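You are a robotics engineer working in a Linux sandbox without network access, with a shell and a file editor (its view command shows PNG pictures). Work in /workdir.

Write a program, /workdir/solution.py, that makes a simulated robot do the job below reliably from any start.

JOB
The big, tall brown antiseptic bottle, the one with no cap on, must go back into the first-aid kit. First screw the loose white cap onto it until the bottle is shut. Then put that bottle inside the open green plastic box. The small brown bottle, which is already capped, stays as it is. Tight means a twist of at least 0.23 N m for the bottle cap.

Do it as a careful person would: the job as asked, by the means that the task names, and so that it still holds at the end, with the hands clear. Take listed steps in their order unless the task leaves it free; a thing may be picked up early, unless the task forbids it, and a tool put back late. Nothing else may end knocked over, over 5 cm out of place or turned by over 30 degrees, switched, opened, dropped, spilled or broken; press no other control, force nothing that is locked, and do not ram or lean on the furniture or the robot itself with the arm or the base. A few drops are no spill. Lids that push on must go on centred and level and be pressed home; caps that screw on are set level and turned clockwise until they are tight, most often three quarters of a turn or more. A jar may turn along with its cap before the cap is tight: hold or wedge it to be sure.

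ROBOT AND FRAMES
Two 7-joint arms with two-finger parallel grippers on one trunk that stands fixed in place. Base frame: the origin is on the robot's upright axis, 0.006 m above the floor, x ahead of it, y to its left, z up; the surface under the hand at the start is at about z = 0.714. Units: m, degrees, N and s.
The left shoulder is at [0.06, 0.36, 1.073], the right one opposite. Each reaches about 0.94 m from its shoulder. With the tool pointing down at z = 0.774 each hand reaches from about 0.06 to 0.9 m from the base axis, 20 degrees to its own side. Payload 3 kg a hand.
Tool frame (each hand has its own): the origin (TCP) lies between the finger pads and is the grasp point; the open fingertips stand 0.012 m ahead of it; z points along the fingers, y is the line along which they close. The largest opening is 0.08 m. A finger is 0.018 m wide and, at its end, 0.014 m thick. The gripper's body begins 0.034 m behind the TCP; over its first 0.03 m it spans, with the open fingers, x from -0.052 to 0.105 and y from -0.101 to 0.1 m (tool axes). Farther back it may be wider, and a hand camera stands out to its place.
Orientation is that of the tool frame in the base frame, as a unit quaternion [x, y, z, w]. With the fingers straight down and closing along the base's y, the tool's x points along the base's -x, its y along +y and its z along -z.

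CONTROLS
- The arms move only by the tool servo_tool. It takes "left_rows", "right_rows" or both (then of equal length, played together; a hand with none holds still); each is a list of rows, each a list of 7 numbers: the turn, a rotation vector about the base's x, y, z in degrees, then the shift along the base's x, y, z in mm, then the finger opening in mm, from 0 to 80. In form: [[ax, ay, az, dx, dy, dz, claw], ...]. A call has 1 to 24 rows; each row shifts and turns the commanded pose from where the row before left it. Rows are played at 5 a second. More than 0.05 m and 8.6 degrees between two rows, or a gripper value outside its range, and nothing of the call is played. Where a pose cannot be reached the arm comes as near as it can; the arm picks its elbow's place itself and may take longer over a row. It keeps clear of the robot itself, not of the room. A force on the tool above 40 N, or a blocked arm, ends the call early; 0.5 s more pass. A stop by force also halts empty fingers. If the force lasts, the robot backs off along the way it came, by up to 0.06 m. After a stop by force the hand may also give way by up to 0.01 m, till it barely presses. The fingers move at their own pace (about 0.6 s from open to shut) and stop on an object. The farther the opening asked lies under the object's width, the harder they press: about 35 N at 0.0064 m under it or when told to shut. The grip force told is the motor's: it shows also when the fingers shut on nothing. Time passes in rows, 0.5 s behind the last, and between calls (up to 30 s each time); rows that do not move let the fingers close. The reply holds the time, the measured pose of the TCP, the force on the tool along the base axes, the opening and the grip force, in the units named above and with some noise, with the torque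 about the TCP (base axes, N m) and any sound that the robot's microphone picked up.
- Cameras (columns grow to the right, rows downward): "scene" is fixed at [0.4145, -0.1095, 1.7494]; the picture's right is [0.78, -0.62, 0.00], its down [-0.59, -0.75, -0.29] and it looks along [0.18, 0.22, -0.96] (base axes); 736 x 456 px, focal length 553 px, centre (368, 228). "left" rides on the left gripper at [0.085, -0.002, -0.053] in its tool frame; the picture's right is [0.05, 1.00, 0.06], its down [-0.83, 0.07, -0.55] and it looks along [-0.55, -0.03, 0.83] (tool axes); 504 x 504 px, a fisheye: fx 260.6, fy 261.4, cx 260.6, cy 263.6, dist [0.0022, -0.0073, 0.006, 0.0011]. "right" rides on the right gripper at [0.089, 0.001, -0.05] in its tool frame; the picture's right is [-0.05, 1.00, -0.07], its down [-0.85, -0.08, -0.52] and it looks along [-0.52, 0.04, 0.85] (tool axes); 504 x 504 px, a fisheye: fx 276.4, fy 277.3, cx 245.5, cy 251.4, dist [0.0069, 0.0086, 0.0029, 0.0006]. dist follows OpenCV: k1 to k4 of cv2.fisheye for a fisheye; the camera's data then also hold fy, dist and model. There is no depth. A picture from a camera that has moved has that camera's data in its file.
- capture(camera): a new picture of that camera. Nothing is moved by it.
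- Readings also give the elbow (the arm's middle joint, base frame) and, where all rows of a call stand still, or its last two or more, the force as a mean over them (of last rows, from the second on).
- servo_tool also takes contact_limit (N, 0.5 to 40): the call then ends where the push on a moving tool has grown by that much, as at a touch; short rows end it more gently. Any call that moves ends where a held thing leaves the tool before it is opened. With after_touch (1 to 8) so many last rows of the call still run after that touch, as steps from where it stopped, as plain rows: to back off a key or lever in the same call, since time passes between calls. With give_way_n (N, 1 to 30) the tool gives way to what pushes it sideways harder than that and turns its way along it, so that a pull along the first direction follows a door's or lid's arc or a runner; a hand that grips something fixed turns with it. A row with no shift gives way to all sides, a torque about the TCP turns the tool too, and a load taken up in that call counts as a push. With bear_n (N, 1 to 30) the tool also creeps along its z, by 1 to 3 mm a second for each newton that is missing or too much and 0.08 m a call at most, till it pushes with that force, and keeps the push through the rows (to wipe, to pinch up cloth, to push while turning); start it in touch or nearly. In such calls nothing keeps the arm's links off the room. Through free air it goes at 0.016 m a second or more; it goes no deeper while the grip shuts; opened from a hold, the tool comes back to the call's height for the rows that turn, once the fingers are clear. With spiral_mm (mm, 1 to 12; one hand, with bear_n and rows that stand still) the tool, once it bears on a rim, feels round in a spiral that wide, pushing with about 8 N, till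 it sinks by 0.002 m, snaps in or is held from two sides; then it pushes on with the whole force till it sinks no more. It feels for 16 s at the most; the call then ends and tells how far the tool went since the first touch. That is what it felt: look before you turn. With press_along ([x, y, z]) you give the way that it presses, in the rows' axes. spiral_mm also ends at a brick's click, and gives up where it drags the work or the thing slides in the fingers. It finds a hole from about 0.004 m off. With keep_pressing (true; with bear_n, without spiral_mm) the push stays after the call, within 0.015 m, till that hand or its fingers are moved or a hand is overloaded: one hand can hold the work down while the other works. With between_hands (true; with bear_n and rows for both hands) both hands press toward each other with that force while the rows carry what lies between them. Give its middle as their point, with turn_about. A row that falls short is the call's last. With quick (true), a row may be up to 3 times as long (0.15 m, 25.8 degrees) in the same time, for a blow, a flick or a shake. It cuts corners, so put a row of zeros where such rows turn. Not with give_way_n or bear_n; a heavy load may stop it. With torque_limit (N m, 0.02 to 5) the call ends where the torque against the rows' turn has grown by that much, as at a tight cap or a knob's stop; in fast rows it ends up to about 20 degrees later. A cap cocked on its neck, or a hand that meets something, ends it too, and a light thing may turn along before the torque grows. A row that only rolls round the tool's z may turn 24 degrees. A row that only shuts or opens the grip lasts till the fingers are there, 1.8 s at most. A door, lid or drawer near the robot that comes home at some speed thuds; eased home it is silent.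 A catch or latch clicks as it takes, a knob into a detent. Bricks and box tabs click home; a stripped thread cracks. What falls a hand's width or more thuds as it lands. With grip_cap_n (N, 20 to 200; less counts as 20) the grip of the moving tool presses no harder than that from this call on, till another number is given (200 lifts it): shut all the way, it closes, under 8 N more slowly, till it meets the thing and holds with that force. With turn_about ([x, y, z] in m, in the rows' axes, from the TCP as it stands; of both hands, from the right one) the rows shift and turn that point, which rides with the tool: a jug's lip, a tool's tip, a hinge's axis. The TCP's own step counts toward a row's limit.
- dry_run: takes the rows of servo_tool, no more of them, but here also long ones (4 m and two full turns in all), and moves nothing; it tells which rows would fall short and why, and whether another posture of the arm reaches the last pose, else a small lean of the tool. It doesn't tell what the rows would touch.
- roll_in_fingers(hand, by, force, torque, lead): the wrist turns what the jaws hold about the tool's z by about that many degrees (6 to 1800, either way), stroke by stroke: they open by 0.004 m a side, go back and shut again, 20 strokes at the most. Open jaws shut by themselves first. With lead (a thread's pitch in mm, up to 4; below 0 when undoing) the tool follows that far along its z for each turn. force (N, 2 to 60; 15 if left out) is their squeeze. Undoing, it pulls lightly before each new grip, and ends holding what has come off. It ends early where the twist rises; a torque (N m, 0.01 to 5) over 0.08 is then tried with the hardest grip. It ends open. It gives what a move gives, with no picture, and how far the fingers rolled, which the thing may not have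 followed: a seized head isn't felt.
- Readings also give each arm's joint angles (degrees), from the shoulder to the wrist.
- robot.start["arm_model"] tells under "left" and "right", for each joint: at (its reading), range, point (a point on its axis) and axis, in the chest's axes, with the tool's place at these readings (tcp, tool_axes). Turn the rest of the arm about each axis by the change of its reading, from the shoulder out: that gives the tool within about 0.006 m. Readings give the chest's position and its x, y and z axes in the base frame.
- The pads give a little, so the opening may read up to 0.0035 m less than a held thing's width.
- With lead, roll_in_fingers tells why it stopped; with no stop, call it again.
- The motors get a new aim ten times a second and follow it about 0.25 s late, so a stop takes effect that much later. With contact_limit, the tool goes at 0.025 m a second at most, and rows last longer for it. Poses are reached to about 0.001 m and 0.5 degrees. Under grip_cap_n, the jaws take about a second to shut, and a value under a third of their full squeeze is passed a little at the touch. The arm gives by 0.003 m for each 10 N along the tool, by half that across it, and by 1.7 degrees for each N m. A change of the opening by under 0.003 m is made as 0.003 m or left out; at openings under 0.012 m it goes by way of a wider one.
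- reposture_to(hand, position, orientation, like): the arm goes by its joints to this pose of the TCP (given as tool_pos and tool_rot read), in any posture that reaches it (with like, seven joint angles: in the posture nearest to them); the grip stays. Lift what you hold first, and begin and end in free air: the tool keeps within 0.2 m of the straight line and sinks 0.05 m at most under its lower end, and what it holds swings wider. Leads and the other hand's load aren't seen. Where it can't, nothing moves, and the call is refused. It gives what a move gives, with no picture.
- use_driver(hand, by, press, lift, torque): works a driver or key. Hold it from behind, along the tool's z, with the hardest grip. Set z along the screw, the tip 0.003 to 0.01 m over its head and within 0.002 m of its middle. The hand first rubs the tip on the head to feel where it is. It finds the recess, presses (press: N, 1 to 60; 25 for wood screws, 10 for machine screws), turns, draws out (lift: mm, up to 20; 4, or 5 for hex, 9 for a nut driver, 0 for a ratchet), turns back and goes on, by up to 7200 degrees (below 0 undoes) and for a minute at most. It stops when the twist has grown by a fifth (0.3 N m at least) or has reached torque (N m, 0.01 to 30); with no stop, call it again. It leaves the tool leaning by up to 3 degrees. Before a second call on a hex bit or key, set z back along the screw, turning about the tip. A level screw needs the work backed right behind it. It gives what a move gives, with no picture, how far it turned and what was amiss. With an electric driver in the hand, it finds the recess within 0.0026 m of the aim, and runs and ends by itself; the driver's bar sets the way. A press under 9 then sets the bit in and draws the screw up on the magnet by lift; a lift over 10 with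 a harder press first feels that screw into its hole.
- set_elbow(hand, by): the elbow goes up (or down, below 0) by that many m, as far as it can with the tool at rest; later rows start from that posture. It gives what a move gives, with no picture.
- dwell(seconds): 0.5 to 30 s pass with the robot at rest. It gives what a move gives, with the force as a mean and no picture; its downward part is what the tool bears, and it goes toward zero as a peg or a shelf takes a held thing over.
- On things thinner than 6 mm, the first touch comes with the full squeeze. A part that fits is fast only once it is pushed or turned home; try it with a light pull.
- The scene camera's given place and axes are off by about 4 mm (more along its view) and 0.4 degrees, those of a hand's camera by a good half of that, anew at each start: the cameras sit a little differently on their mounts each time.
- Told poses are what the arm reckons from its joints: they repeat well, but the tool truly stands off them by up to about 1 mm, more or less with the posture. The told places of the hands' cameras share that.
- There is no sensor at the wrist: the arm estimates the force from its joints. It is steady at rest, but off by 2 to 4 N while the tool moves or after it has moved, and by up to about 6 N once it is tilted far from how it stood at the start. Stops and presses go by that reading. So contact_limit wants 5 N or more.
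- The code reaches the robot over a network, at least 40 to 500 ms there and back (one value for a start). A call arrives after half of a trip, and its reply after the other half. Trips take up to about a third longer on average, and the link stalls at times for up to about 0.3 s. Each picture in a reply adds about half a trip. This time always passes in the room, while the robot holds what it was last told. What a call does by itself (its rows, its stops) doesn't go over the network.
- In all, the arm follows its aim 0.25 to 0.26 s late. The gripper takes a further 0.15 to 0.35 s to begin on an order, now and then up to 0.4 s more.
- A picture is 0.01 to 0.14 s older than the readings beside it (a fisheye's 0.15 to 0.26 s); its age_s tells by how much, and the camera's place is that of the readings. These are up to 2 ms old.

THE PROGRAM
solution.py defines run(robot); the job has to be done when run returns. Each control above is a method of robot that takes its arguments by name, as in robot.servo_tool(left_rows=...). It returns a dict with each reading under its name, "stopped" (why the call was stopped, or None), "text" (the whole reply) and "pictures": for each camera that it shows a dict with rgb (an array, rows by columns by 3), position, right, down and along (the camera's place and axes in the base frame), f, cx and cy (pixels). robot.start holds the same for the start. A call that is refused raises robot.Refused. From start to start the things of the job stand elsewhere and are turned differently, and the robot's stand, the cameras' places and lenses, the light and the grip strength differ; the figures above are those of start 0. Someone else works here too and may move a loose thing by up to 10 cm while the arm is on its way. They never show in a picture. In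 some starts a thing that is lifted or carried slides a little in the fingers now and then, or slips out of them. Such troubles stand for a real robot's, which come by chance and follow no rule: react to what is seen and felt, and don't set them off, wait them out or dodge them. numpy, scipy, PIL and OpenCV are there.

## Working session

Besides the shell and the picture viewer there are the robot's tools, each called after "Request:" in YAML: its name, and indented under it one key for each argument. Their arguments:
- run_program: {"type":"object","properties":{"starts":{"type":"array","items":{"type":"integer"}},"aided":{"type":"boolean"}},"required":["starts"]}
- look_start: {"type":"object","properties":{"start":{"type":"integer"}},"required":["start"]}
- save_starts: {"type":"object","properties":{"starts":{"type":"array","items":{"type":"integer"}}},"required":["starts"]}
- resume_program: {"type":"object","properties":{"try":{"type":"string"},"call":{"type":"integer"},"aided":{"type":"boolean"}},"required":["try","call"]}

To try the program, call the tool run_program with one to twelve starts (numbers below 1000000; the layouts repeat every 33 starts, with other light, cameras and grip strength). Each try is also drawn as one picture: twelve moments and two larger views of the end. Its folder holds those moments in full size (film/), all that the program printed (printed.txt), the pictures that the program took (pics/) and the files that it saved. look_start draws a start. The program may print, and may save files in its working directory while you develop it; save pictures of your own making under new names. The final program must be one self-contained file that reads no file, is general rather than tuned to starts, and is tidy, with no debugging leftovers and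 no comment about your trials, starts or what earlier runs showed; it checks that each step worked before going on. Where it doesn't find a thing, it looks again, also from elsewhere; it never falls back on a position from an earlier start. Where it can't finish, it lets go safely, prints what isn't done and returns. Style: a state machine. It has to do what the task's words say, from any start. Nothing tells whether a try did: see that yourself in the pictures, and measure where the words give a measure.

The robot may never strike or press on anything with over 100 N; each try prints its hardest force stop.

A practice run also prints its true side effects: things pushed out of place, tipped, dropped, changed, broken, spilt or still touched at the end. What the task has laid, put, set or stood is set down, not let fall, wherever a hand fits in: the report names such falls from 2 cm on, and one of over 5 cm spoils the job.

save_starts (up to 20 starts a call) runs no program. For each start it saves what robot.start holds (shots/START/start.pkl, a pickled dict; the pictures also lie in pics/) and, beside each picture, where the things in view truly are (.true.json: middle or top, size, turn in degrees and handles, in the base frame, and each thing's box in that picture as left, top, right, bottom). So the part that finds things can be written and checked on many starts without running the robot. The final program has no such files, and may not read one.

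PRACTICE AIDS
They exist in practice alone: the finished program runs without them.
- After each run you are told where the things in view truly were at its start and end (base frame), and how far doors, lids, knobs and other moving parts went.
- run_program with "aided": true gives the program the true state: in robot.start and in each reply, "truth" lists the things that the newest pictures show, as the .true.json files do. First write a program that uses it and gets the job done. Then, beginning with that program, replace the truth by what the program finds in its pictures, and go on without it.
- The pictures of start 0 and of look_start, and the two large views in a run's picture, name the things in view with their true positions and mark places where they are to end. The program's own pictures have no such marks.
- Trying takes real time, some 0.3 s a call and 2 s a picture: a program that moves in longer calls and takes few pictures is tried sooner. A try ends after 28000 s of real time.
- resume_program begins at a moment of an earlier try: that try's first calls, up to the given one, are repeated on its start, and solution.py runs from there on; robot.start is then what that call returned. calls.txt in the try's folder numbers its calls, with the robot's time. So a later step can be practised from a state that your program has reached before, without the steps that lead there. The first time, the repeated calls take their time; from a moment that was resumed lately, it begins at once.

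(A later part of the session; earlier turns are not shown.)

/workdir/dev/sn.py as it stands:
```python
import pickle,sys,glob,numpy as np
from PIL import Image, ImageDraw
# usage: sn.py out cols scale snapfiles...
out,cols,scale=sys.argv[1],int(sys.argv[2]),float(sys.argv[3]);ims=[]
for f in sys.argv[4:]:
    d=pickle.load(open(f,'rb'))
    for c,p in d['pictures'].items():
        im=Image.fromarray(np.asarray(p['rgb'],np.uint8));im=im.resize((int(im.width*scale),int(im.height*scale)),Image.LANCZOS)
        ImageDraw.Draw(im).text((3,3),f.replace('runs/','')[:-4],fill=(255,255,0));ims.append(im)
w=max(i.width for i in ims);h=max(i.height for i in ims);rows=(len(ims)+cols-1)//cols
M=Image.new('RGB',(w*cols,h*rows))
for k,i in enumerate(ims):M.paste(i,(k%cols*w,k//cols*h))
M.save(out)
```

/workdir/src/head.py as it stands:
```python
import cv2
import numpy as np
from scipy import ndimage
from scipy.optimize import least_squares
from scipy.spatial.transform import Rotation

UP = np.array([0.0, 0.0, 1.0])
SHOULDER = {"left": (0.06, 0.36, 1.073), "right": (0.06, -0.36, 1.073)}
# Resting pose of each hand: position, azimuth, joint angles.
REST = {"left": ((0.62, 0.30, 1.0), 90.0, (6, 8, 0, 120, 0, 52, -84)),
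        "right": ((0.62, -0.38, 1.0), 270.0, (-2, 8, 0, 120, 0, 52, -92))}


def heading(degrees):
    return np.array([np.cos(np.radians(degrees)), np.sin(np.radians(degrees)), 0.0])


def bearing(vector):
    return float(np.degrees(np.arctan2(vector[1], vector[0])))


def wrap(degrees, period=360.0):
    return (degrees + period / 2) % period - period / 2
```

View /tmp/a.png

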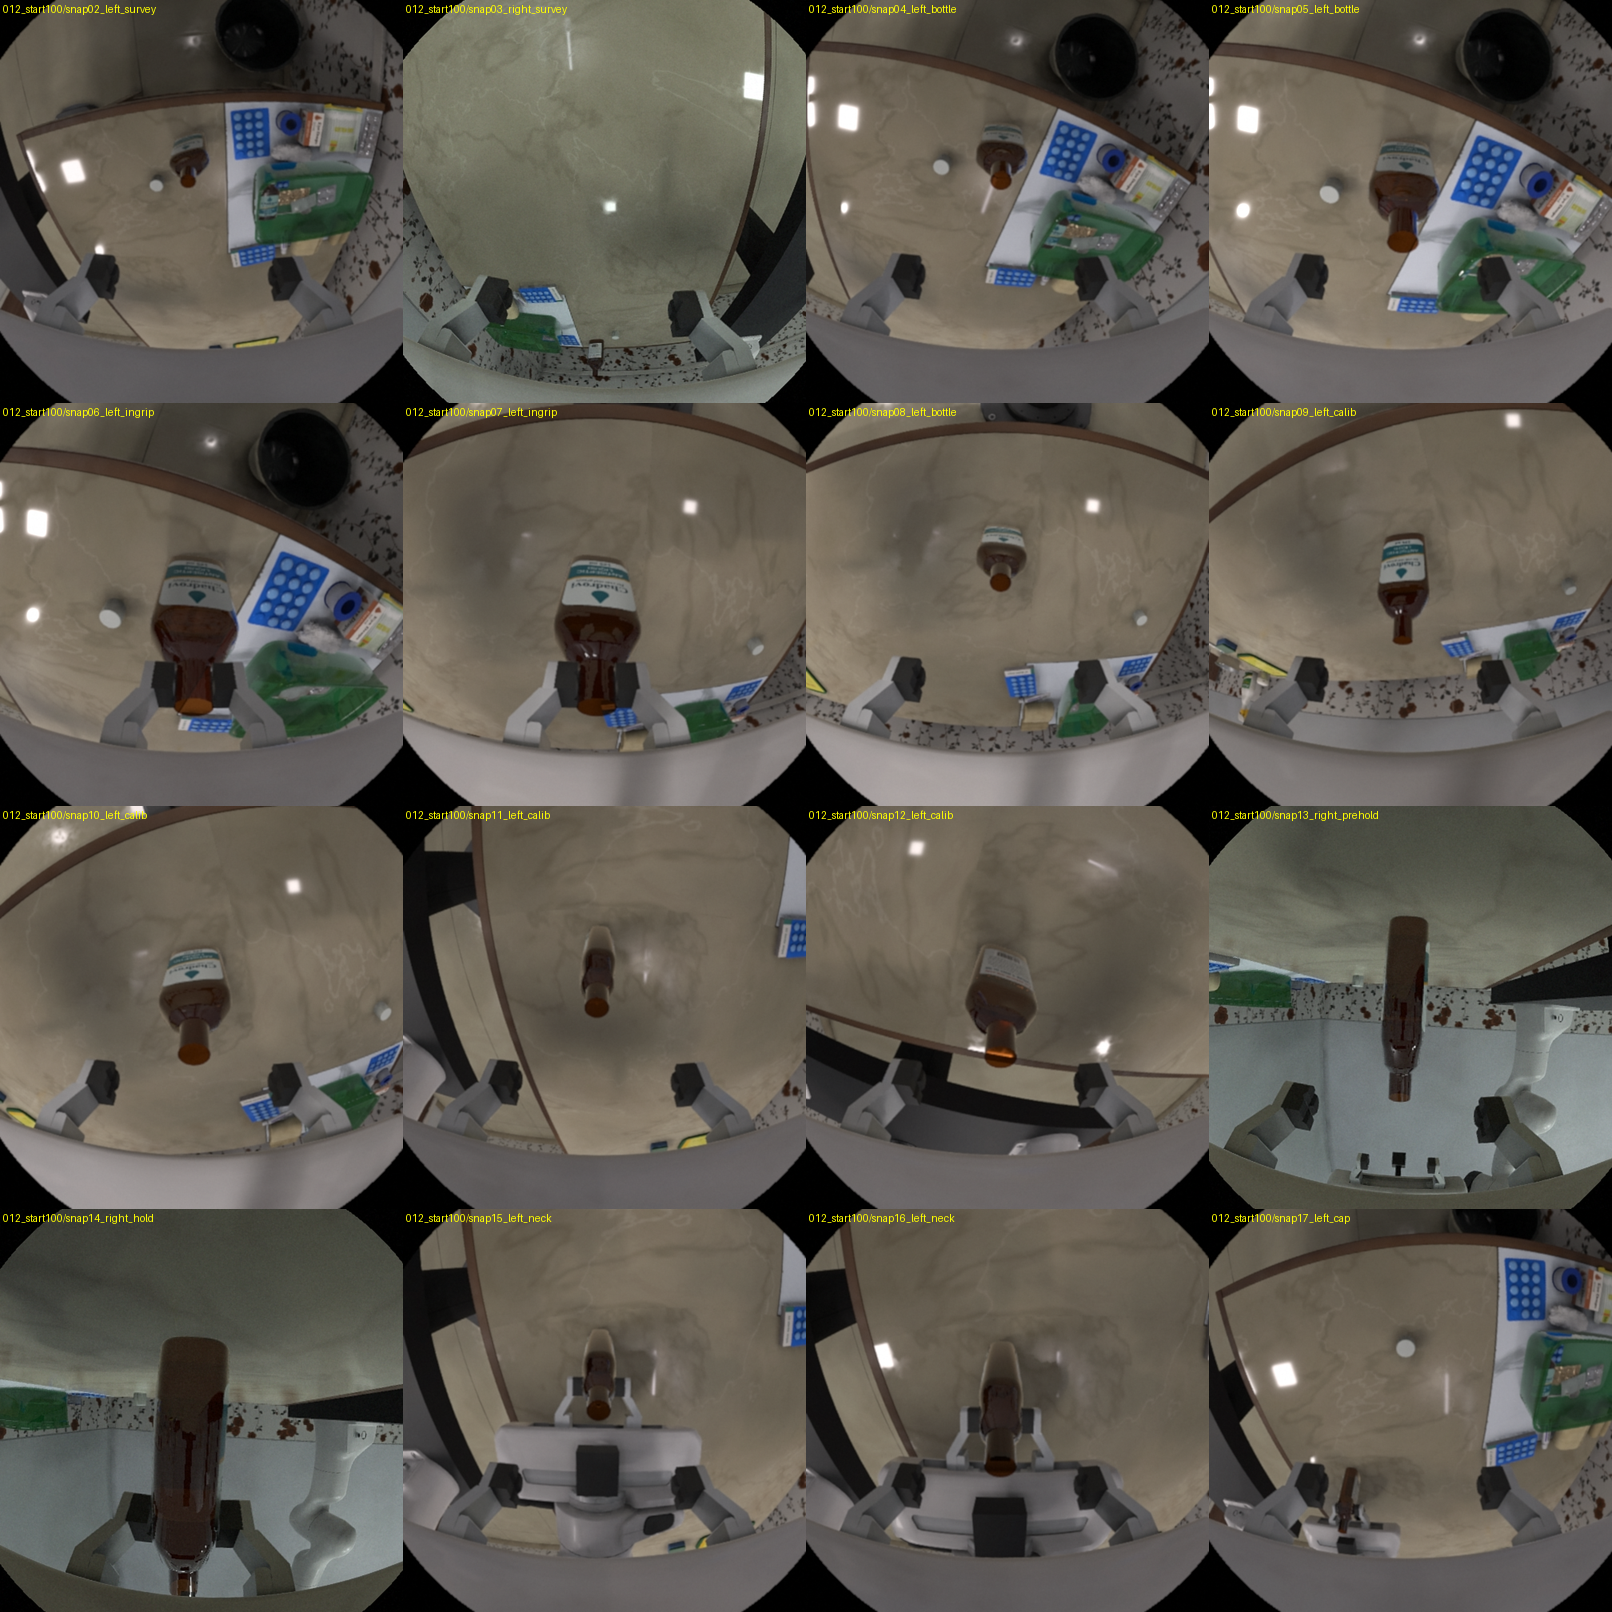

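```bash
cd /workdir; python3 - <<'E'
import pickle,glob,numpy as np,cv2,collections
c=collections.Counter()
for s in range(40):
    d=pickle.load(open(f'shots/{s}/start.pkl','rb'))
    for k,p in d['pictures'].items(): c[k,p.get('model'),'dist' in p,np.shape(p['rgb'])]+=1
print(c)
def proj(p,P):
    l=(np.array(P)-p['position'])@np.column_stack([p['right'],p['down'],p['along']]);r=np.hypot(l[0],l[1]);t=np.arctan2(r,l[2]);s=t*(1+sum(k*t**(2*i+2) for i,k in enumerate(p['dist'])))/r
    return p['f']*l[0]*s+p['cx']-.5,p['fy']*l[1]*s+p['cy']-.5
rows=[]
for run in sorted(glob.glob('runs/012_*')):
    row=[]
    fs=sorted(glob.glob(run+'/snap*left_calib*'))[1:]+sorted(glob.glob(run+'/snap*left_neck*'))+sorted(glob.glob(run+'/snap*left_cap.pkl'))+sorted(glob.glob(run+'/snap*left_capheld*'))[:2]
    for f in fs:
        d=pickle.load(open(f,'rb'));p=d['pictures']['left']
        if 'cap' in f.split('/')[-1]: t=[t for t in d['truth'] if t['name']=='bottle cap' and t['tilt']<80][0]
        else: t=[t for t in d['truth'] if t['name']=='antiseptic bottle' and t['size'][2]>.12][0]
        P=np.array([*t['centre'][:2],t['foot_top_z'][1]-.005]);u,v=proj(p,P);h=int(.025/np.linalg.norm(P-p['position'])*270)
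        im=cv2.getRectSubPix(np.asarray(p['rgb'],np.uint8),(2*h,2*h),(u,v));row.append(cv2.resize(im,(150,150),interpolation=cv2.INTER_CUBIC))
    rows.append(np.hstack(row))
cv2.imwrite('/tmp/a.png',np.vstack(rows)[...,::-1])
E
```

```text
Counter({('scene', None, False, (456, 736, 3)): 40, ('right', 'fisheye', True, (504, 504, 3)): 40, ('left', 'fisheye', True, (504, 504, 3)): 40})
```

View /tmp/a.png

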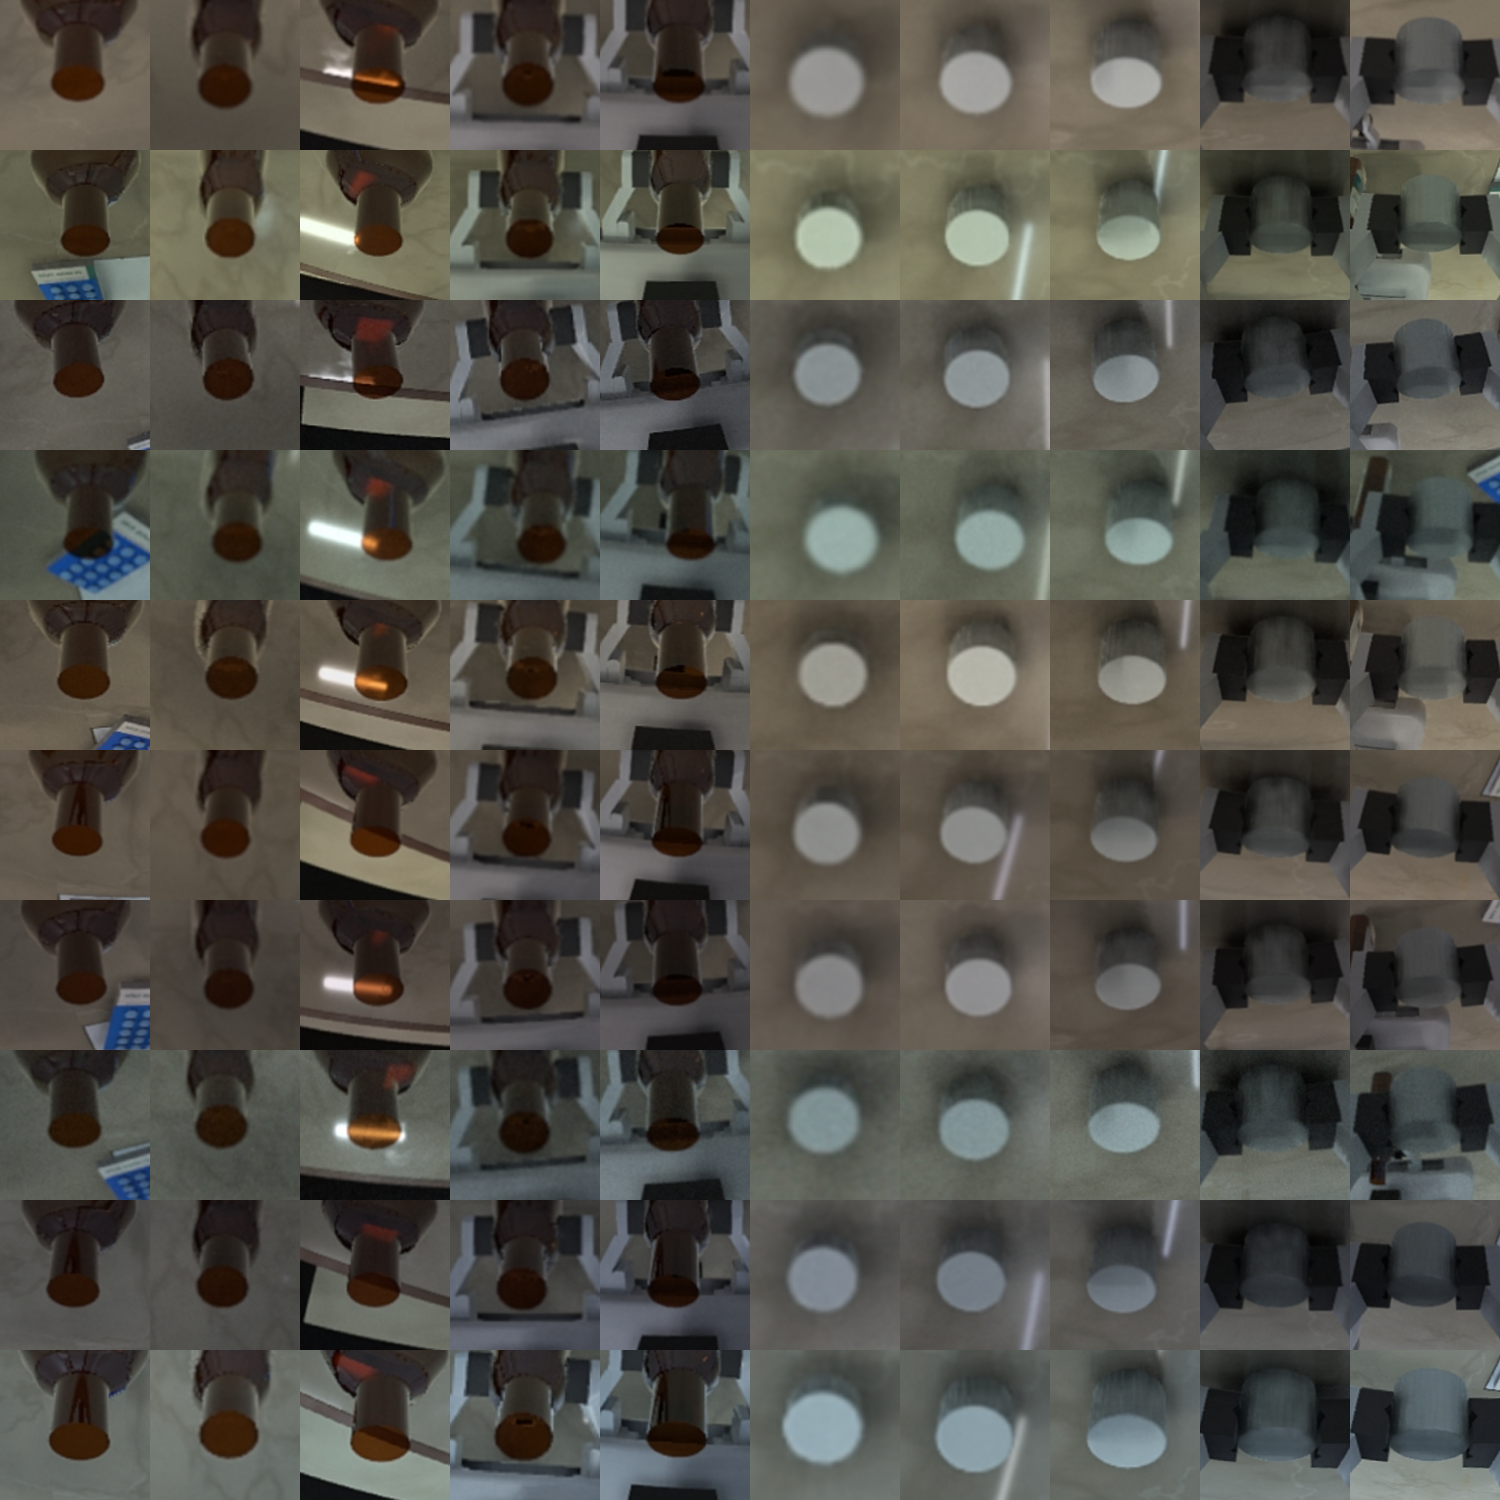

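```bash
cd /workdir; python3 dev/sn.py /tmp/a.png 3 0.9 runs/012_start{100,151,423}/snap*_{scene_survey,left_box}.pkl; python3 - <<'E'
import pickle,glob
for f in sorted(glob.glob('/workdir/runs/012_start100/snap*box*')):
    d=pickle.load(open(f,'rb'));print(d['left_tool_pos'],d['pictures']['left']['position'])
E
```

```text
[0.7427, 0.232, 0.9175] [0.7741 0.2276 1.0133]
[0.8016, 0.2222, 0.8573] [0.8332 0.2165 0.9532]
```

View /tmp/a.png

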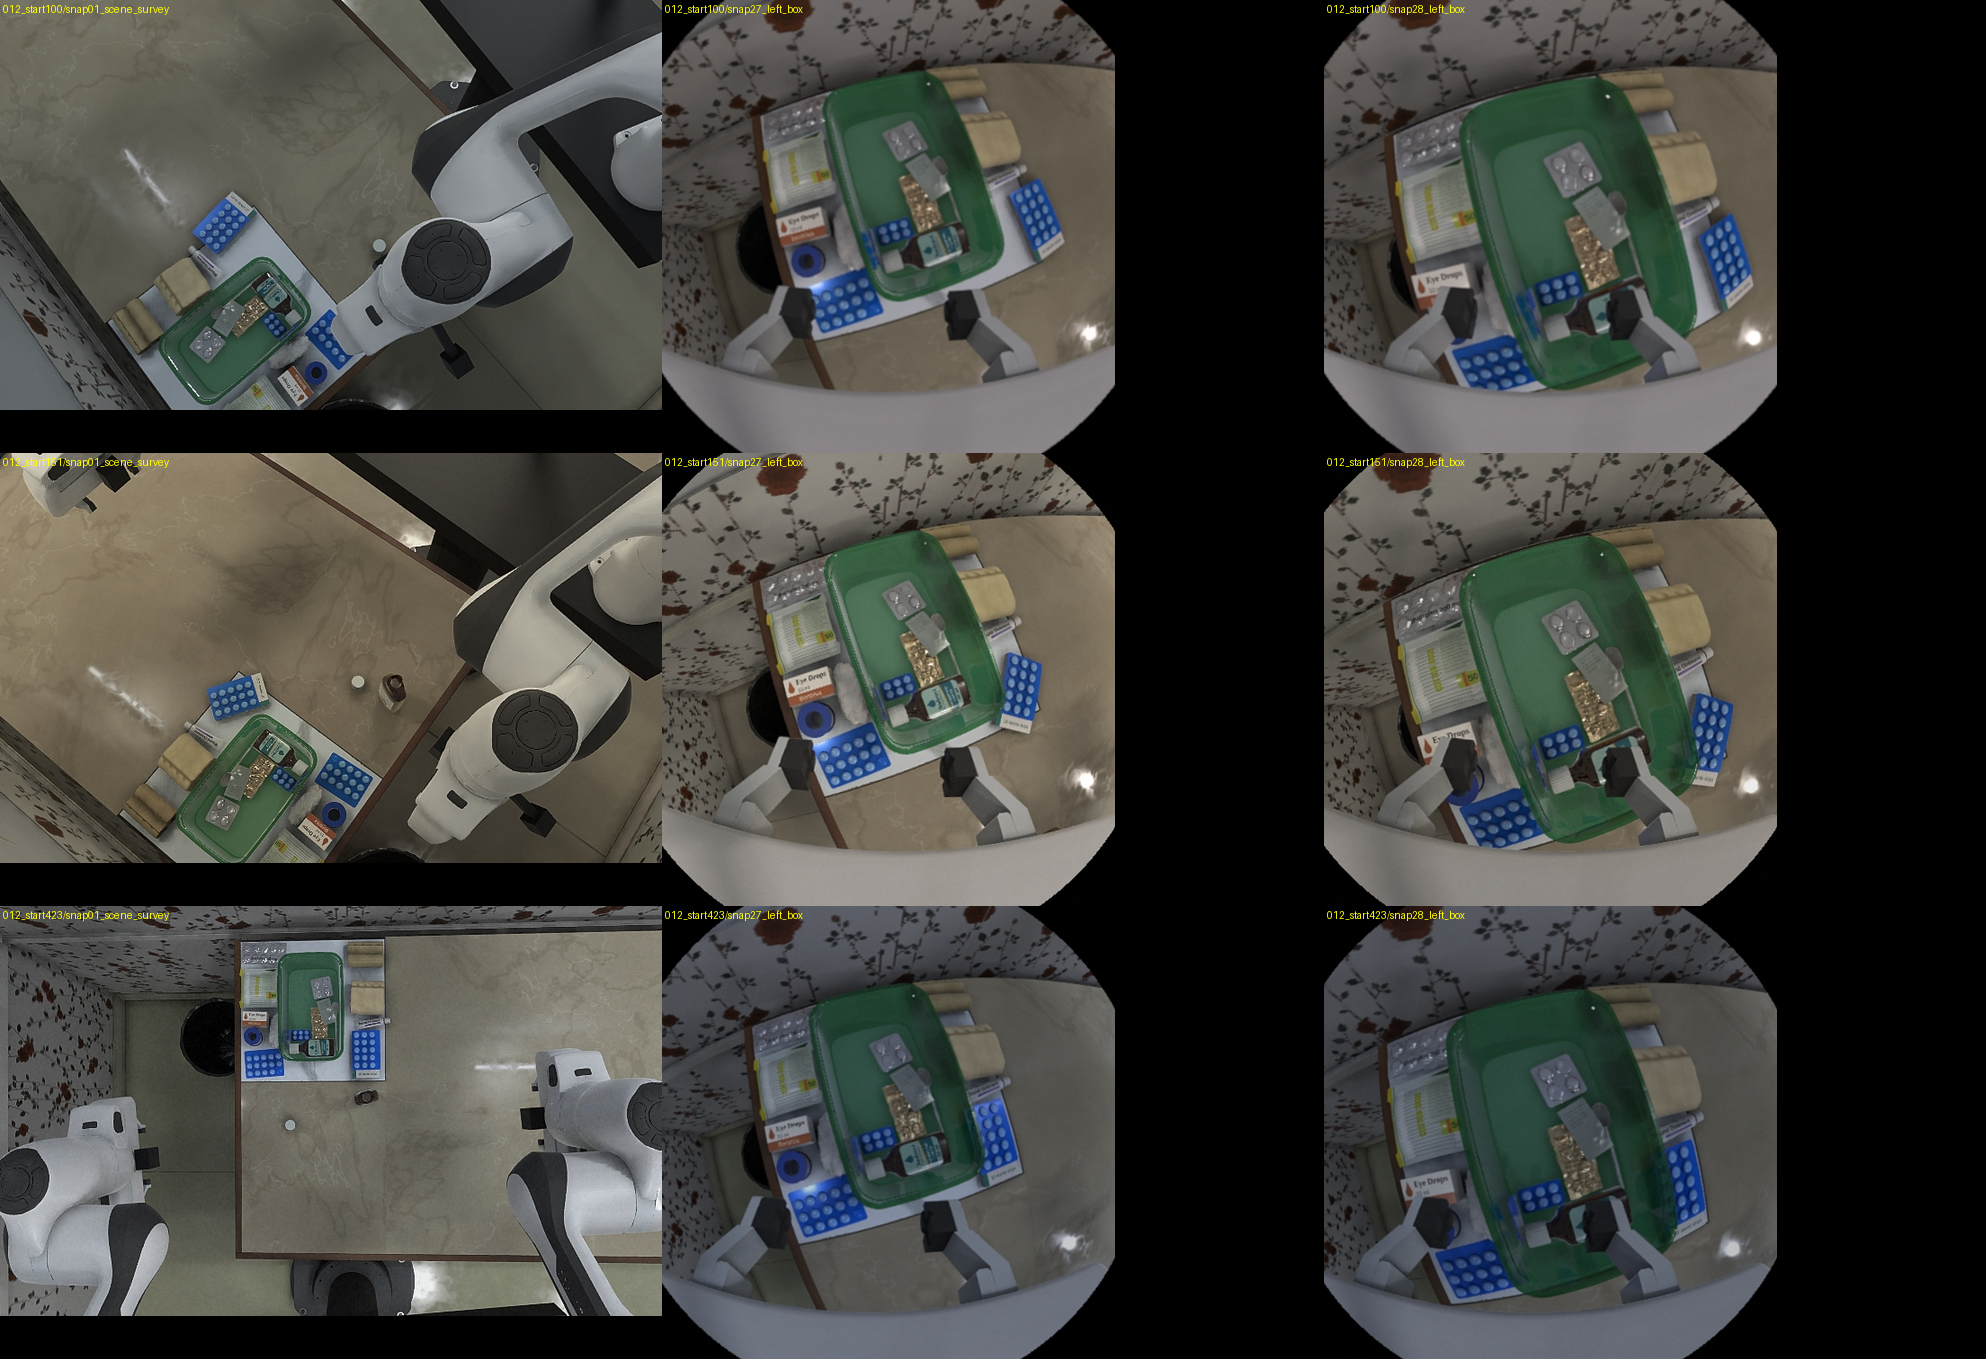

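```bash
cd /workdir; cat > src/vision.py <<'E'


# ---------------------------------------------------------------- vision

# Weights on the logarithms of red, green and blue that make a thing stand out from its surroundings.
AMBER = (1.0, -0.3, -0.7)
BROWN = (0.5, -0.5, -0.7)
PALE = (-0.5, 0.3, 1.0)
GREEN = (-1.0, 1.3, -0.3)


def unit(vectors):
    return vectors / (np.linalg.norm(vectors, axis=-1, keepdims=True) + 1e-12)


def turned(degrees):
    return Rotation.from_euler("z", degrees, degrees=True).as_matrix()


def lattice(*axes):
    return np.stack(np.meshgrid(*axes, indexing="ij"), axis=-1)


class View:
    """A picture with its camera. A hand camera's mount error is shared by all its views."""

    def __init__(self, picture, hand=None):
        self.picture, self.maps = picture, {}
        self.tone = np.log(cv2.GaussianBlur(np.asarray(picture["rgb"], np.float32), (0, 0), 0.8) + 10)
        self.told_axes = np.column_stack([picture[key] for key in ("right", "down", "along")])
        self.mount = hand.mount if hand else np.zeros(6)
        self.gripper = (hand.pos, hand.axes, hand.width) if hand else None

    eye = property(lambda self: self.picture["position"] + self.told_axes @ self.mount[:3])
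    axes = property(lambda self: self.told_axes @ Rotation.from_rotvec(self.mount[3:]).as_matrix())

    def project(self, points):
        """Columns, rows and angles off the optical axis."""
        lens = self.picture
        x, y, z = np.moveaxis((points - self.eye) @ self.axes, -1, 0)
        radius = np.hypot(x, y) + 1e-12
        angle = np.arctan2(radius, z)
        if lens.get("model") == "fisheye":
            spread = angle * np.polyval([*lens["dist"][::-1], 1.0], angle ** 2) / radius
        else:
            spread = 1 / np.maximum(z, 1e-6)
        return (lens["f"] * x * spread + lens["cx"] - 0.5,
                lens.get("fy", lens["f"]) * y * spread + lens["cy"] - 0.5, angle)

    def sample(self, points, cue):
        if cue not in self.maps:
            self.maps[cue] = self.tone @ np.float32(cue)
        columns, rows, _ = self.project(points)
        return ndimage.map_coordinates(self.maps[cue], [rows, columns], order=1, mode="nearest")

    def sees(self, points):
        """Which points lie in the picture and are not hidden by the camera's own gripper."""
        columns, rows, angle = self.project(points)
        height, width, _ = self.tone.shape
        seen = (angle < 1.0) & (columns > 3) & (columns < width - 4) & (rows > 3) & (rows < height - 4)
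        if self.gripper:
            pos, axes, opening = self.gripper
            eye, local = (self.eye - pos) @ axes, (points - pos) @ axes
            for plane in (0.011, -0.011):
                share = (eye[0] - plane) / np.maximum(eye[0] - local[..., 0], 1e-6)
                aside = np.abs(eye[1] + share * (local[..., 1] - eye[1])) - opening / 2
                ahead = eye[2] + share * (local[..., 2] - eye[2])
                seen &= ~((share < 1) & ((ahead < -0.028) | ((ahead < 0.016) & (aside > -0.004) & (aside < 0.036))))
        return seen

    def pixel(self, points):
        """The size of a pixel at those points."""
        return np.linalg.norm(points - self.eye, axis=-1) / self.picture["f"]

    def edges(self, points, normals, cue, reach):
        """How far along each normal the cue falls most steeply, and by how much."""
        pixel = self.pixel(points)
        count = int(max(4, 2 * reach / pixel.mean()))
        steps = np.arange(-count - 3, count + 4) / 2
        profile = self.sample(points[:, None] + (pixel[:, None] * steps)[..., None] * normals[:, None], cue)
        fall = profile[:, :-4] - profile[:, 4:]
        best = 1 + np.argmax((fall * (1 - 2 * (steps[2:-2] / count) ** 2))[:, 1:-1], axis=1)
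        before, peak, after = (fall[np.arange(len(best)), best + k] for k in (-1, 0, 1))
        fine = np.clip((after - before) / np.maximum(2 * (2 * peak - before - after), 1e-6), -1, 1)
        return (steps[best + 2] + fine / 2) * pixel, peak

    def spots(self, centres, radius, margin, cue):
        """How far a ball at each centre stands out from a ring round it; 0 where it is out of sight."""
        across = unit(np.cross(centres - self.eye, self.axes[:, 1]))
        along = np.cross(across, unit(centres - self.eye))
        ring = [np.cos(a) * across + np.sin(a) * along for a in np.radians(np.arange(0, 360, 36))]
        inside = np.sort([self.sample(centres + 0.5 * radius * way, cue) for way in ring[::2]], axis=0)
        outside = np.sort([self.sample(centres + (radius + margin) * way, cue) for way in ring], axis=0)
        return (inside[1] - outside[-3]) * self.sees(centres)


class Shape:
    """A stack of rounded rectangles, each given in mm as height, half length, half width and corner radius."""

    def __init__(self, cue, rings):
        self.cue, self.flat = cue, len(rings) == 1
        rings = np.array(rings) / 1000
        self.height, self.round = rings[-1, 0], np.allclose(rings[:, 1], rings[:, 3])
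        levels = np.linspace(rings[0, 0], self.height, int((self.height - rings[0, 0]) / 0.004) + 1)
        rings = np.column_stack([np.interp(levels, rings[:, 0], column) for column in rings.T])
        mesh = np.array([self.ring(*ring) for ring in rings])
        mesh = np.concatenate([mesh[:1] * UP, mesh, mesh[-1:] * UP])
        beside = np.roll(mesh, -1, axis=1)
        faces = unit(np.cross(beside[:-1] - mesh[1:], beside[1:] - mesh[:-1]))
        level_edges = ((mesh + beside)[1:-1] / 2, faces[:-1], faces[1:])
        rising_edges = ((mesh[1:-2] + mesh[2:-1]) / 2, faces[1:-1], np.roll(faces, 1, axis=1)[1:-1])
        self.edges = [np.concatenate(pair).reshape(-1, 3) for pair in zip(level_edges, rising_edges)]

    @staticmethod
    def ring(level, length, width, corner, count=48):
        """Evenly spaced points round one rounded rectangle."""
        angles = np.radians(np.arange(1, 360, 2))
        ways = np.column_stack([np.cos(angles), np.sin(angles)])
        path = np.vstack([[length, 0], np.sign(ways) * [length - corner, width - corner] + corner * ways, [length, 0]])
        run = np.r_[0, np.cumsum(np.linalg.norm(np.diff(path, axis=0), axis=1))]
        marks = np.arange(count) * run[-1] / count
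        return np.column_stack([np.interp(marks, run, path[:, 0]), np.interp(marks, run, path[:, 1]), [level] * count])


GLASS = [(0, 25, 14, 8), (4, 26, 15, 8), (80, 26, 15, 8), (90, 22.5, 14, 10), (100, 17, 12.5, 11), (108, 11.5, 10.5, 10.5)]
BOTTLE = Shape(BROWN, GLASS + [(112, 8.5, 8.5, 8.5), (132, 8.5, 8.5, 8.5)])
MOUTH = Shape(AMBER, [(0, 8.5, 8.5, 8.5)])
CAP_TOP = Shape(PALE, [(0, 11.5, 11.5, 11.5)])
BOX = Shape(GREEN, [(0, 105, 60, 20), (68, 113, 67, 25), (70, 118.5, 72.5, 28), (74, 118.5, 72.5, 28)])


class Thing:
    """A shape at a place. Its support is the share of its outline that the pictures bear out."""

    def __init__(self, shape, origin, axes=np.eye(3), scale=1.0):
        self.shape, self.origin, self.axes, self.scale = shape, np.array(origin, float), axes, scale
        self.support = 0.0

    yaw = property(lambda self: bearing(self.axes[:, 0]))
    top = property(lambda self: self.origin + self.axes[:, 2] * self.shape.height * self.scale)

    def outline(self, view):
        """Points of the silhouette and their outward normals."""
        points, first, second = (part @ self.axes.T for part in self.shape.edges)
        points = self.origin + self.scale * points
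        one, other = (np.sum(faces * (view.eye - points), axis=1, keepdims=True) for faces in (first, second))
        rim = (one * other < 0)[:, 0]
        if self.shape.flat:
            normals = np.cross(np.cross(first, points - self.origin), view.eye - points) * one
        else:
            normals = first * np.abs(other) + second * np.abs(one)
        return points[rim], unit(normals[rim])

    def search(self, views, reach, rise=0.0):
        """Moves to the nearby place and turn where the outline shows the most contrast."""
        step, options = reach / 3, []
        span = np.linspace(-reach, reach, 7)
        shifts = lattice(span, span, np.linspace(-rise, rise, 1 + 2 * int(rise / step))).reshape(-1, 1, 3)
        for turn in [0] if self.shape.round else range(-90, 90, 15):
            trial, score = Thing(self.shape, self.origin, turned(turn) @ self.axes, self.scale), 0
            for view in views:
                points, normals = (part[::2] for part in trial.outline(view))
                gap = normals * np.maximum(0.7 * step, 1.5 * view.pixel(points))[:, None]
                fall = view.sample(points + shifts - gap, self.shape.cue) - view.sample(points + shifts + gap, self.shape.cue)
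                score = score + np.mean(np.tanh(fall / 0.2) * view.sees(points), axis=1)
            options.append((score.max(), self.origin + shifts[score.argmax(), 0], trial.axes))
        _, self.origin, self.axes = max(options, key=lambda option: option[0])
        return self

    def fit(self, views, rise=0.01, tilt=0.0, scale=0.0, mount=None, reach=0.005):
        """Draws the outline onto the pictures' edges. Rise, tilt and scale tell how uncertain these are;
        a camera mount that is passed is calibrated along."""
        freedom = np.array([0.05, 0.05, rise, tilt, tilt, 0.5 * (not self.shape.round), scale] +
                           [0.0025 * (mount is not None)] * 3 + [0.005 * (mount is not None)] * 3)
        change = np.zeros(13)
        for span in reach * np.array([1, 1, 0.6, 0.4, 0.25, 0.25]):
            slopes, misses, falls, shares = map(np.concatenate, zip(*(self.measure(view, span) for view in views)))
            if len(misses) < 12:
                self.support = 0.0
                return self
            slopes, step = slopes * freedom, np.zeros(13)
            for tolerance in (4, 2, 1, 0.7):
                weights = np.clip(falls / 0.15, 0, 1) ** 2 / (1 + ((misses - slopes @ step) / tolerance) ** 2)
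                step = np.linalg.solve((slopes.T * weights) @ slopes + np.eye(13), (slopes.T * weights) @ misses - change)
            self.support = np.sum(shares * (falls > 0.06) * (np.abs(misses - slopes @ step) < 1.2)) / len(views)
            change += step
            step *= freedom
            self.origin, self.scale = self.origin + step[:3], self.scale * (1 + step[6])
            self.axes = Rotation.from_rotvec(step[3:6]).as_matrix() @ self.axes
            if mount is not None:
                mount += step[7:]
        return self

    def measure(self, view, span):
        """For each outline point in sight: its slopes by pose and mount, its miss in pixels, its contrast and its share."""
        points, normals = self.outline(view)
        seen = view.sees(points)
        share = 1 / max(seen.sum(), 0.6 * len(seen), 1)
        points, normals = points[seen], normals[seen]
        if not len(points):
            return np.zeros((0, 13)), [], [], []
        misses, falls = view.edges(points, normals, self.shape.cue, span)
        arms, pixel = points - self.origin, np.maximum(view.pixel(points), 0.0005)
        slopes = np.column_stack([normals, np.cross(arms, normals), np.sum(arms * normals, axis=1),
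                                  -normals @ view.told_axes, -np.cross(points - view.eye, normals) @ view.told_axes])
        return slopes / pixel[:, None], misses / pixel, falls, np.full(len(points), share)


def peaks(score, places, count):
    """The places of the highest local maxima."""
    found = np.argwhere((score == ndimage.maximum_filter(score, 7)) & (score > 0))
    return [places[tuple(at)] for at in sorted(found, key=lambda at: -score[tuple(at)])[:count]]
E
cat > dev/off.py <<'E'
import pickle,glob,sys,time,types
exec(open('/workdir/src/head.py').read()+open('/workdir/src/vision.py').read())
np.set_printoptions(precision=1,suppress=True,linewidth=200)
def load(f,mounts=None):
    d=pickle.load(open(f,'rb'));(c,p),=d['pictures'].items();h=None
    if c!='scene': h=types.SimpleNamespace(mount=mounts[c] if mounts else np.zeros(6),pos=np.array(d[c+'_tool_pos']),axes=Rotation.from_quat(d[c+'_tool_rot']).as_matrix(),width=d[c+'_gripper_width'])
    v=View(p,h);v.d=d;v.file=f;v.T={}
    for t in d.get('truth',[]):
        k='b' if t['name']=='antiseptic bottle' and t['size'][2]>.12 else 'x' if t['name']=='first-aid box' else 'c' if t['name']=='bottle cap' and not(t['tilt']>80 and t['centre'][0]>.66) else None
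        if k: t['foot']=np.array([*t['centre'][:2],t['foot_top_z'][0]]);t['top']=np.array([*t['centre'][:2],t['foot_top_z'][1]]);v.T[k]=t
    return v
def snaps(run,pat,mounts=None): return [load(f,mounts) for f in sorted(glob.glob(f'{run}/snap*{pat}.pkl'))]
def draw(v,things,size=300,pad=1.25):
    P=np.vstack([t.outline(v)[0] for t in things]);u,w,_=v.project(P);c=((u.max()+u.min())/2,(w.max()+w.min())/2);h=max(np.ptp(u),np.ptp(w))/2*pad+4;k=size/2/h
    M=np.float32([[k,0,size/2-k*c[0]],[0,k,size/2-k*c[1]]]);im=cv2.warpAffine((255*(np.asarray(v.picture['rgb'])/255)**.7).astype(np.uint8),M,(size,size),flags=cv2.INTER_CUBIC)
    for a,b,s in zip(u,w,v.sees(P)): cv2.circle(im,(int(round(k*(a-c[0])+size/2)),int(round(k*(b-c[1])+size/2))),1,(0,255,255) if s else (255,0,255),-1)
    return im
def sheet(ims,cols,out='/tmp/a.png'):
    ims=list(ims)+[ims[0]*0]*(-len(ims)%cols);cv2.imwrite(out,np.vstack([np.hstack(ims[i:i+cols]) for i in range(0,len(ims),cols)])[...,::-1])
RUNS=sorted(glob.glob('/workdir/runs/012_*'))
E
cat > /tmp/t1.py <<'E'
exec(open('/workdir/dev/off.py').read())
ims=[];rng=np.random.default_rng(0)
for run in RUNS:
    V=snaps(run,'_bottle')[:2];T=V[0].T['b'];t0=time.time()
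    b=Thing(BOTTLE,T['foot']+rng.uniform(-.008,.008,3)).search(V[:1],.012,.008).fit(V[:1]);s=f"{(b.origin-T['foot'])*1000} {wrap(b.yaw-T['yaw'],180):.1f} {b.support:.2f}"
    b.fit(V,scale=.03)
    print(run[-8:],s,'|',(b.origin-T['foot'])*1000,round(wrap(b.yaw-T['yaw'],180),1),round(b.support,2),round(b.scale,3),round(time.time()-t0,2))
    ims+=[draw(v,[b]) for v in V]
sheet(ims,5)
E
python3 /tmp/t1.py
```

```text
start100 [  6.2 -12.9 -22.4] 0.2 0.54 | [ 1.8 -3.5  8.5] 0.3 0.57 0.904 0.05
start114 [ 9.6 -1.2  8.5] 36.2 0.47 | [ 6.3  0.2 17.9] 37.3 0.4 0.971 0.05
start116 [ 12.4   3.4 -21.7] 33.4 0.42 | [ 2.   1.2 -0. ] 15.4 0.5 0.973 0.05
start129 [ 36.6   1.6 -48.6] -60.9 0.51 | [ 38.6   2.8 -48. ] -57.7 0.35 0.977 0.05
start151 [  7.1  -1.5 -14. ] 11.6 0.57 | [0.9 3.2 6.9] 12.9 0.63 0.944 0.05
start159 [  7.6   5.9 -15.3] -7.7 0.56 | [-2.  -0.7 17.7] -6.5 0.6 0.903 0.05
start205 [  7.3   7.5 -19. ] -8.5 0.56 | [1.9 2.1 2.9] -10.5 0.64 0.931 0.05
start317 [  4.   -6.6 -17.3] -31.2 0.54 | [-1.5  0.9  9.2] -33.1 0.51 0.924 0.05
start423 [  6.4   7.6 -18.4] -8.1 0.54 | [-2.9  1.2 13.4] -8.2 0.58 0.912 0.05
start555 [ 13.6   7.9 -24.5] -6.6 0.62 | [ 5.9  2.3 -1.1] -6.8 0.59 0.94 0.05
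```

View /tmp/a.png

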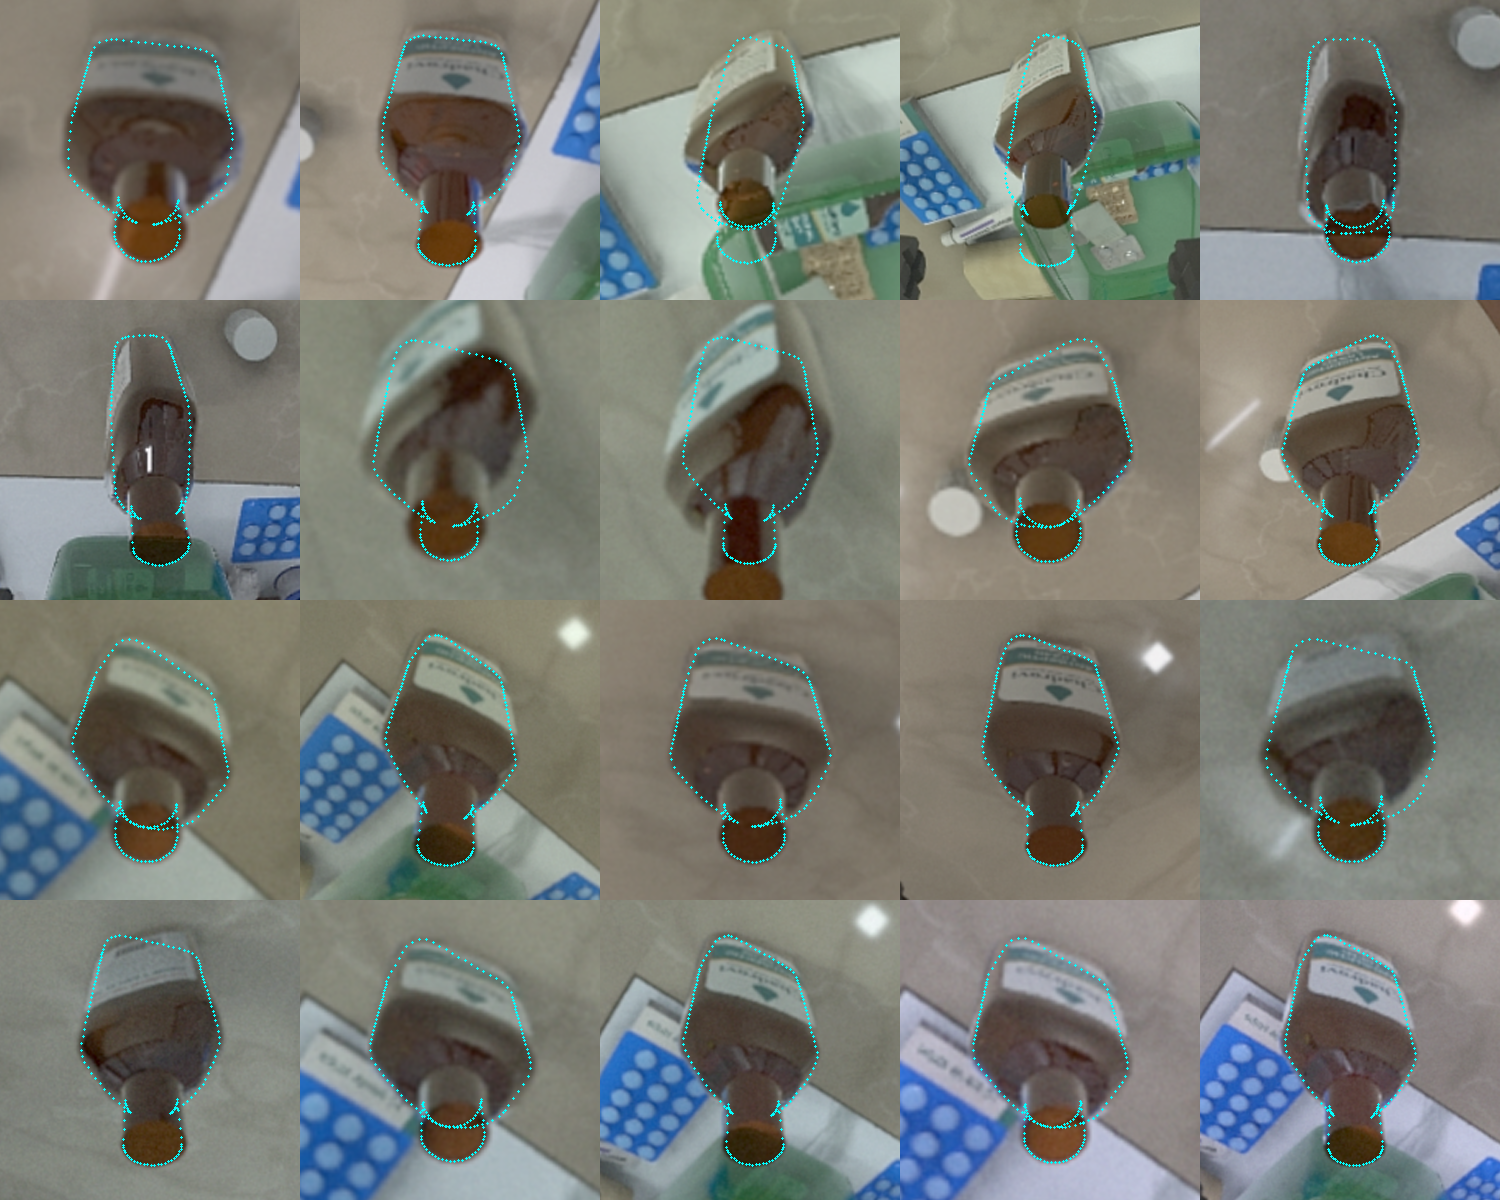

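```bash
cd /workdir; cat > /tmp/t2.py <<'E'
exec(open('/workdir/dev/off.py').read())
ims=[]
for run in RUNS:
    m={'left':np.zeros(6),'right':np.zeros(6)}
    V=snaps(run,'_calib',m);T=V[0].T['b']
    d=Thing(MOUTH,T['top']).search(V[2:3],.006).fit(V,mount=m['left'],scale=.05,reach=.006).fit(V,mount=m['left'],scale=.05,reach=.003)
    print(run[-8:],(d.origin-T['top'])*1000,round(d.scale,3),round(d.support,2),m['left']*1000,[round(Thing(MOUTH,d.origin,scale=d.scale).fit([v],rise=0).support,2) for v in V],[(Thing(MOUTH,d.origin,scale=d.scale).fit([v],rise=0).origin-d.origin)[:2]*1000 for v in V])
    v=V[0];A=turned(T['yaw']);sg=np.sign((v.eye-d.origin)@A[:,1]);foot=d.origin-UP*.132
    g=lattice(np.arange(.14,-.01,-.00025),np.arange(-.035,.035,.00025))
    P=foot+g[...,:1]*UP+g[...,1:]*A[:,0]+sg*.0153*A[:,1];u,w,_=v.project(P)
    im=cv2.remap((255*(np.asarray(v.picture['rgb'])/255)**.7).astype(np.uint8),u.astype('f'),w.astype('f'),cv2.INTER_CUBIC)
    for z in range(0,100,10): cv2.line(im,(0,(140-z)*4),(20,(140-z)*4),(255,255,0));cv2.putText(im,str(z),(0,(140-z)*4-2),0,.35,(255,255,0))
    for x in (-20,0,20): cv2.line(im,(140+4*x,570),(140+4*x,600),(255,255,0));cv2.line(im,(140+4*x,260),(140+4*x,285),(255,255,0))
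    ims.append(im[200:])
sheet(ims,5)
E
python3 /tmp/t2.py
```

```text
start100 [-0.7 -0.1 -3. ] 0.958 0.95 [-1.8 -1.7 -2.5  5.6  8.5  5.1] [np.float64(0.92), np.float64(1.0), np.float64(1.0), np.float64(0.96)] [array([ 0. , -0.1]), array([-0.,  0.]), array([-0.1, -0.1]), array([0.1, 0. ])]
start114 [-0.2  1.3 -6.7] 0.971 0.9 [-3.6 -7.   2.7 -1.7  9.8  2.2] [np.float64(0.67), np.float64(1.0), np.float64(1.0), np.float64(1.0)] [array([-0.2, -0.3]), array([0., 0.]), array([-0., -0.]), array([0., 0.])]
start116 [-0.3  0.2 -0.9] 0.972 0.97 [-0.8  0.8  0.1  1.3 -2.7 -5.1] [np.float64(0.9), np.float64(1.0), np.float64(1.0), np.float64(1.0)] [array([-0.1, -0.2]), array([-0.,  0.]), array([ 0.1, -0. ]), array([-0.,  0.])]
start129 [-0.3  0.4 -0.9] 0.932 0.94 [-4.1 -3.4 -1.4  3.4 -3.2  1.8] [np.float64(0.85), np.float64(0.87), np.float64(1.0), np.float64(1.0)] [array([-0.1,  0.1]), array([-0.,  0.]), array([-0. , -0.1]), array([0., 0.])]
start151 [-0.5  0.4 -0. ] 0.968 0.97 [-2.9  1.2  1.8 -0.9  1.6 -1.4] [np.float64(0.88), np.float64(1.0), np.float64(1.0), np.float64(1.0)] [array([-0.3, -0.2]), array([-0.,  0.]), array([ 0., -0.]), array([0., 0.])]
start159 [-0.3  0.3 -1.7] 0.963 0.97 [-1.1 -3.4  1.6 -2.3  3.5  0.5] [np.float64(0.9), np.float64(0.98), np.float64(1.0), np.float64(1.0)] [array([-0.1, -0.1]), array([-0.,  0.]), array([-0., -0.]), array([0., 0.])]
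start205 [-0.2  0.6 -2.3] 0.97 0.95 [-1.8 -3.  -2.   5.8  2.8  1.4] [np.float64(0.87), np.float64(1.0), np.float64(1.0), np.float64(0.98)] [array([-0.1, -0.1]), array([-0.,  0.]), array([-0. , -0.1]), array([0., 0.])]
start317 [-0.3  0.  -2.8] 0.951 0.95 [-0.9  0.1  4.5 -2.6 11.2  8.3] [np.float64(0.79), np.float64(1.0), np.float64(1.0), np.float64(1.0)] [array([-0.1,  0.1]), array([0., 0.]), array([-0.2, -0.1]), array([0.1, 0. ])]
start423 [ 0.1 -0.1 -3.3] 0.968 0.96 [-0.2 -3.2  4.3 -1.7  4.6  2.8] [np.float64(0.83), np.float64(0.98), np.float64(1.0), np.float64(1.0)] [array([-0.1, -0.1]), array([0., 0.]), array([-0., -0.]), array([0., 0.])]
start555 [-0.5 -0.2  3.2] 0.956 0.97 [-1.6  1.7  4.2 -3.7 -3.   2.1] [np.float64(0.9), np.float64(1.0), np.float64(1.0), np.float64(1.0)] [array([0. , 0.1]), array([0., 0.]), array([-0., -0.]), array([0., 0.])]
```

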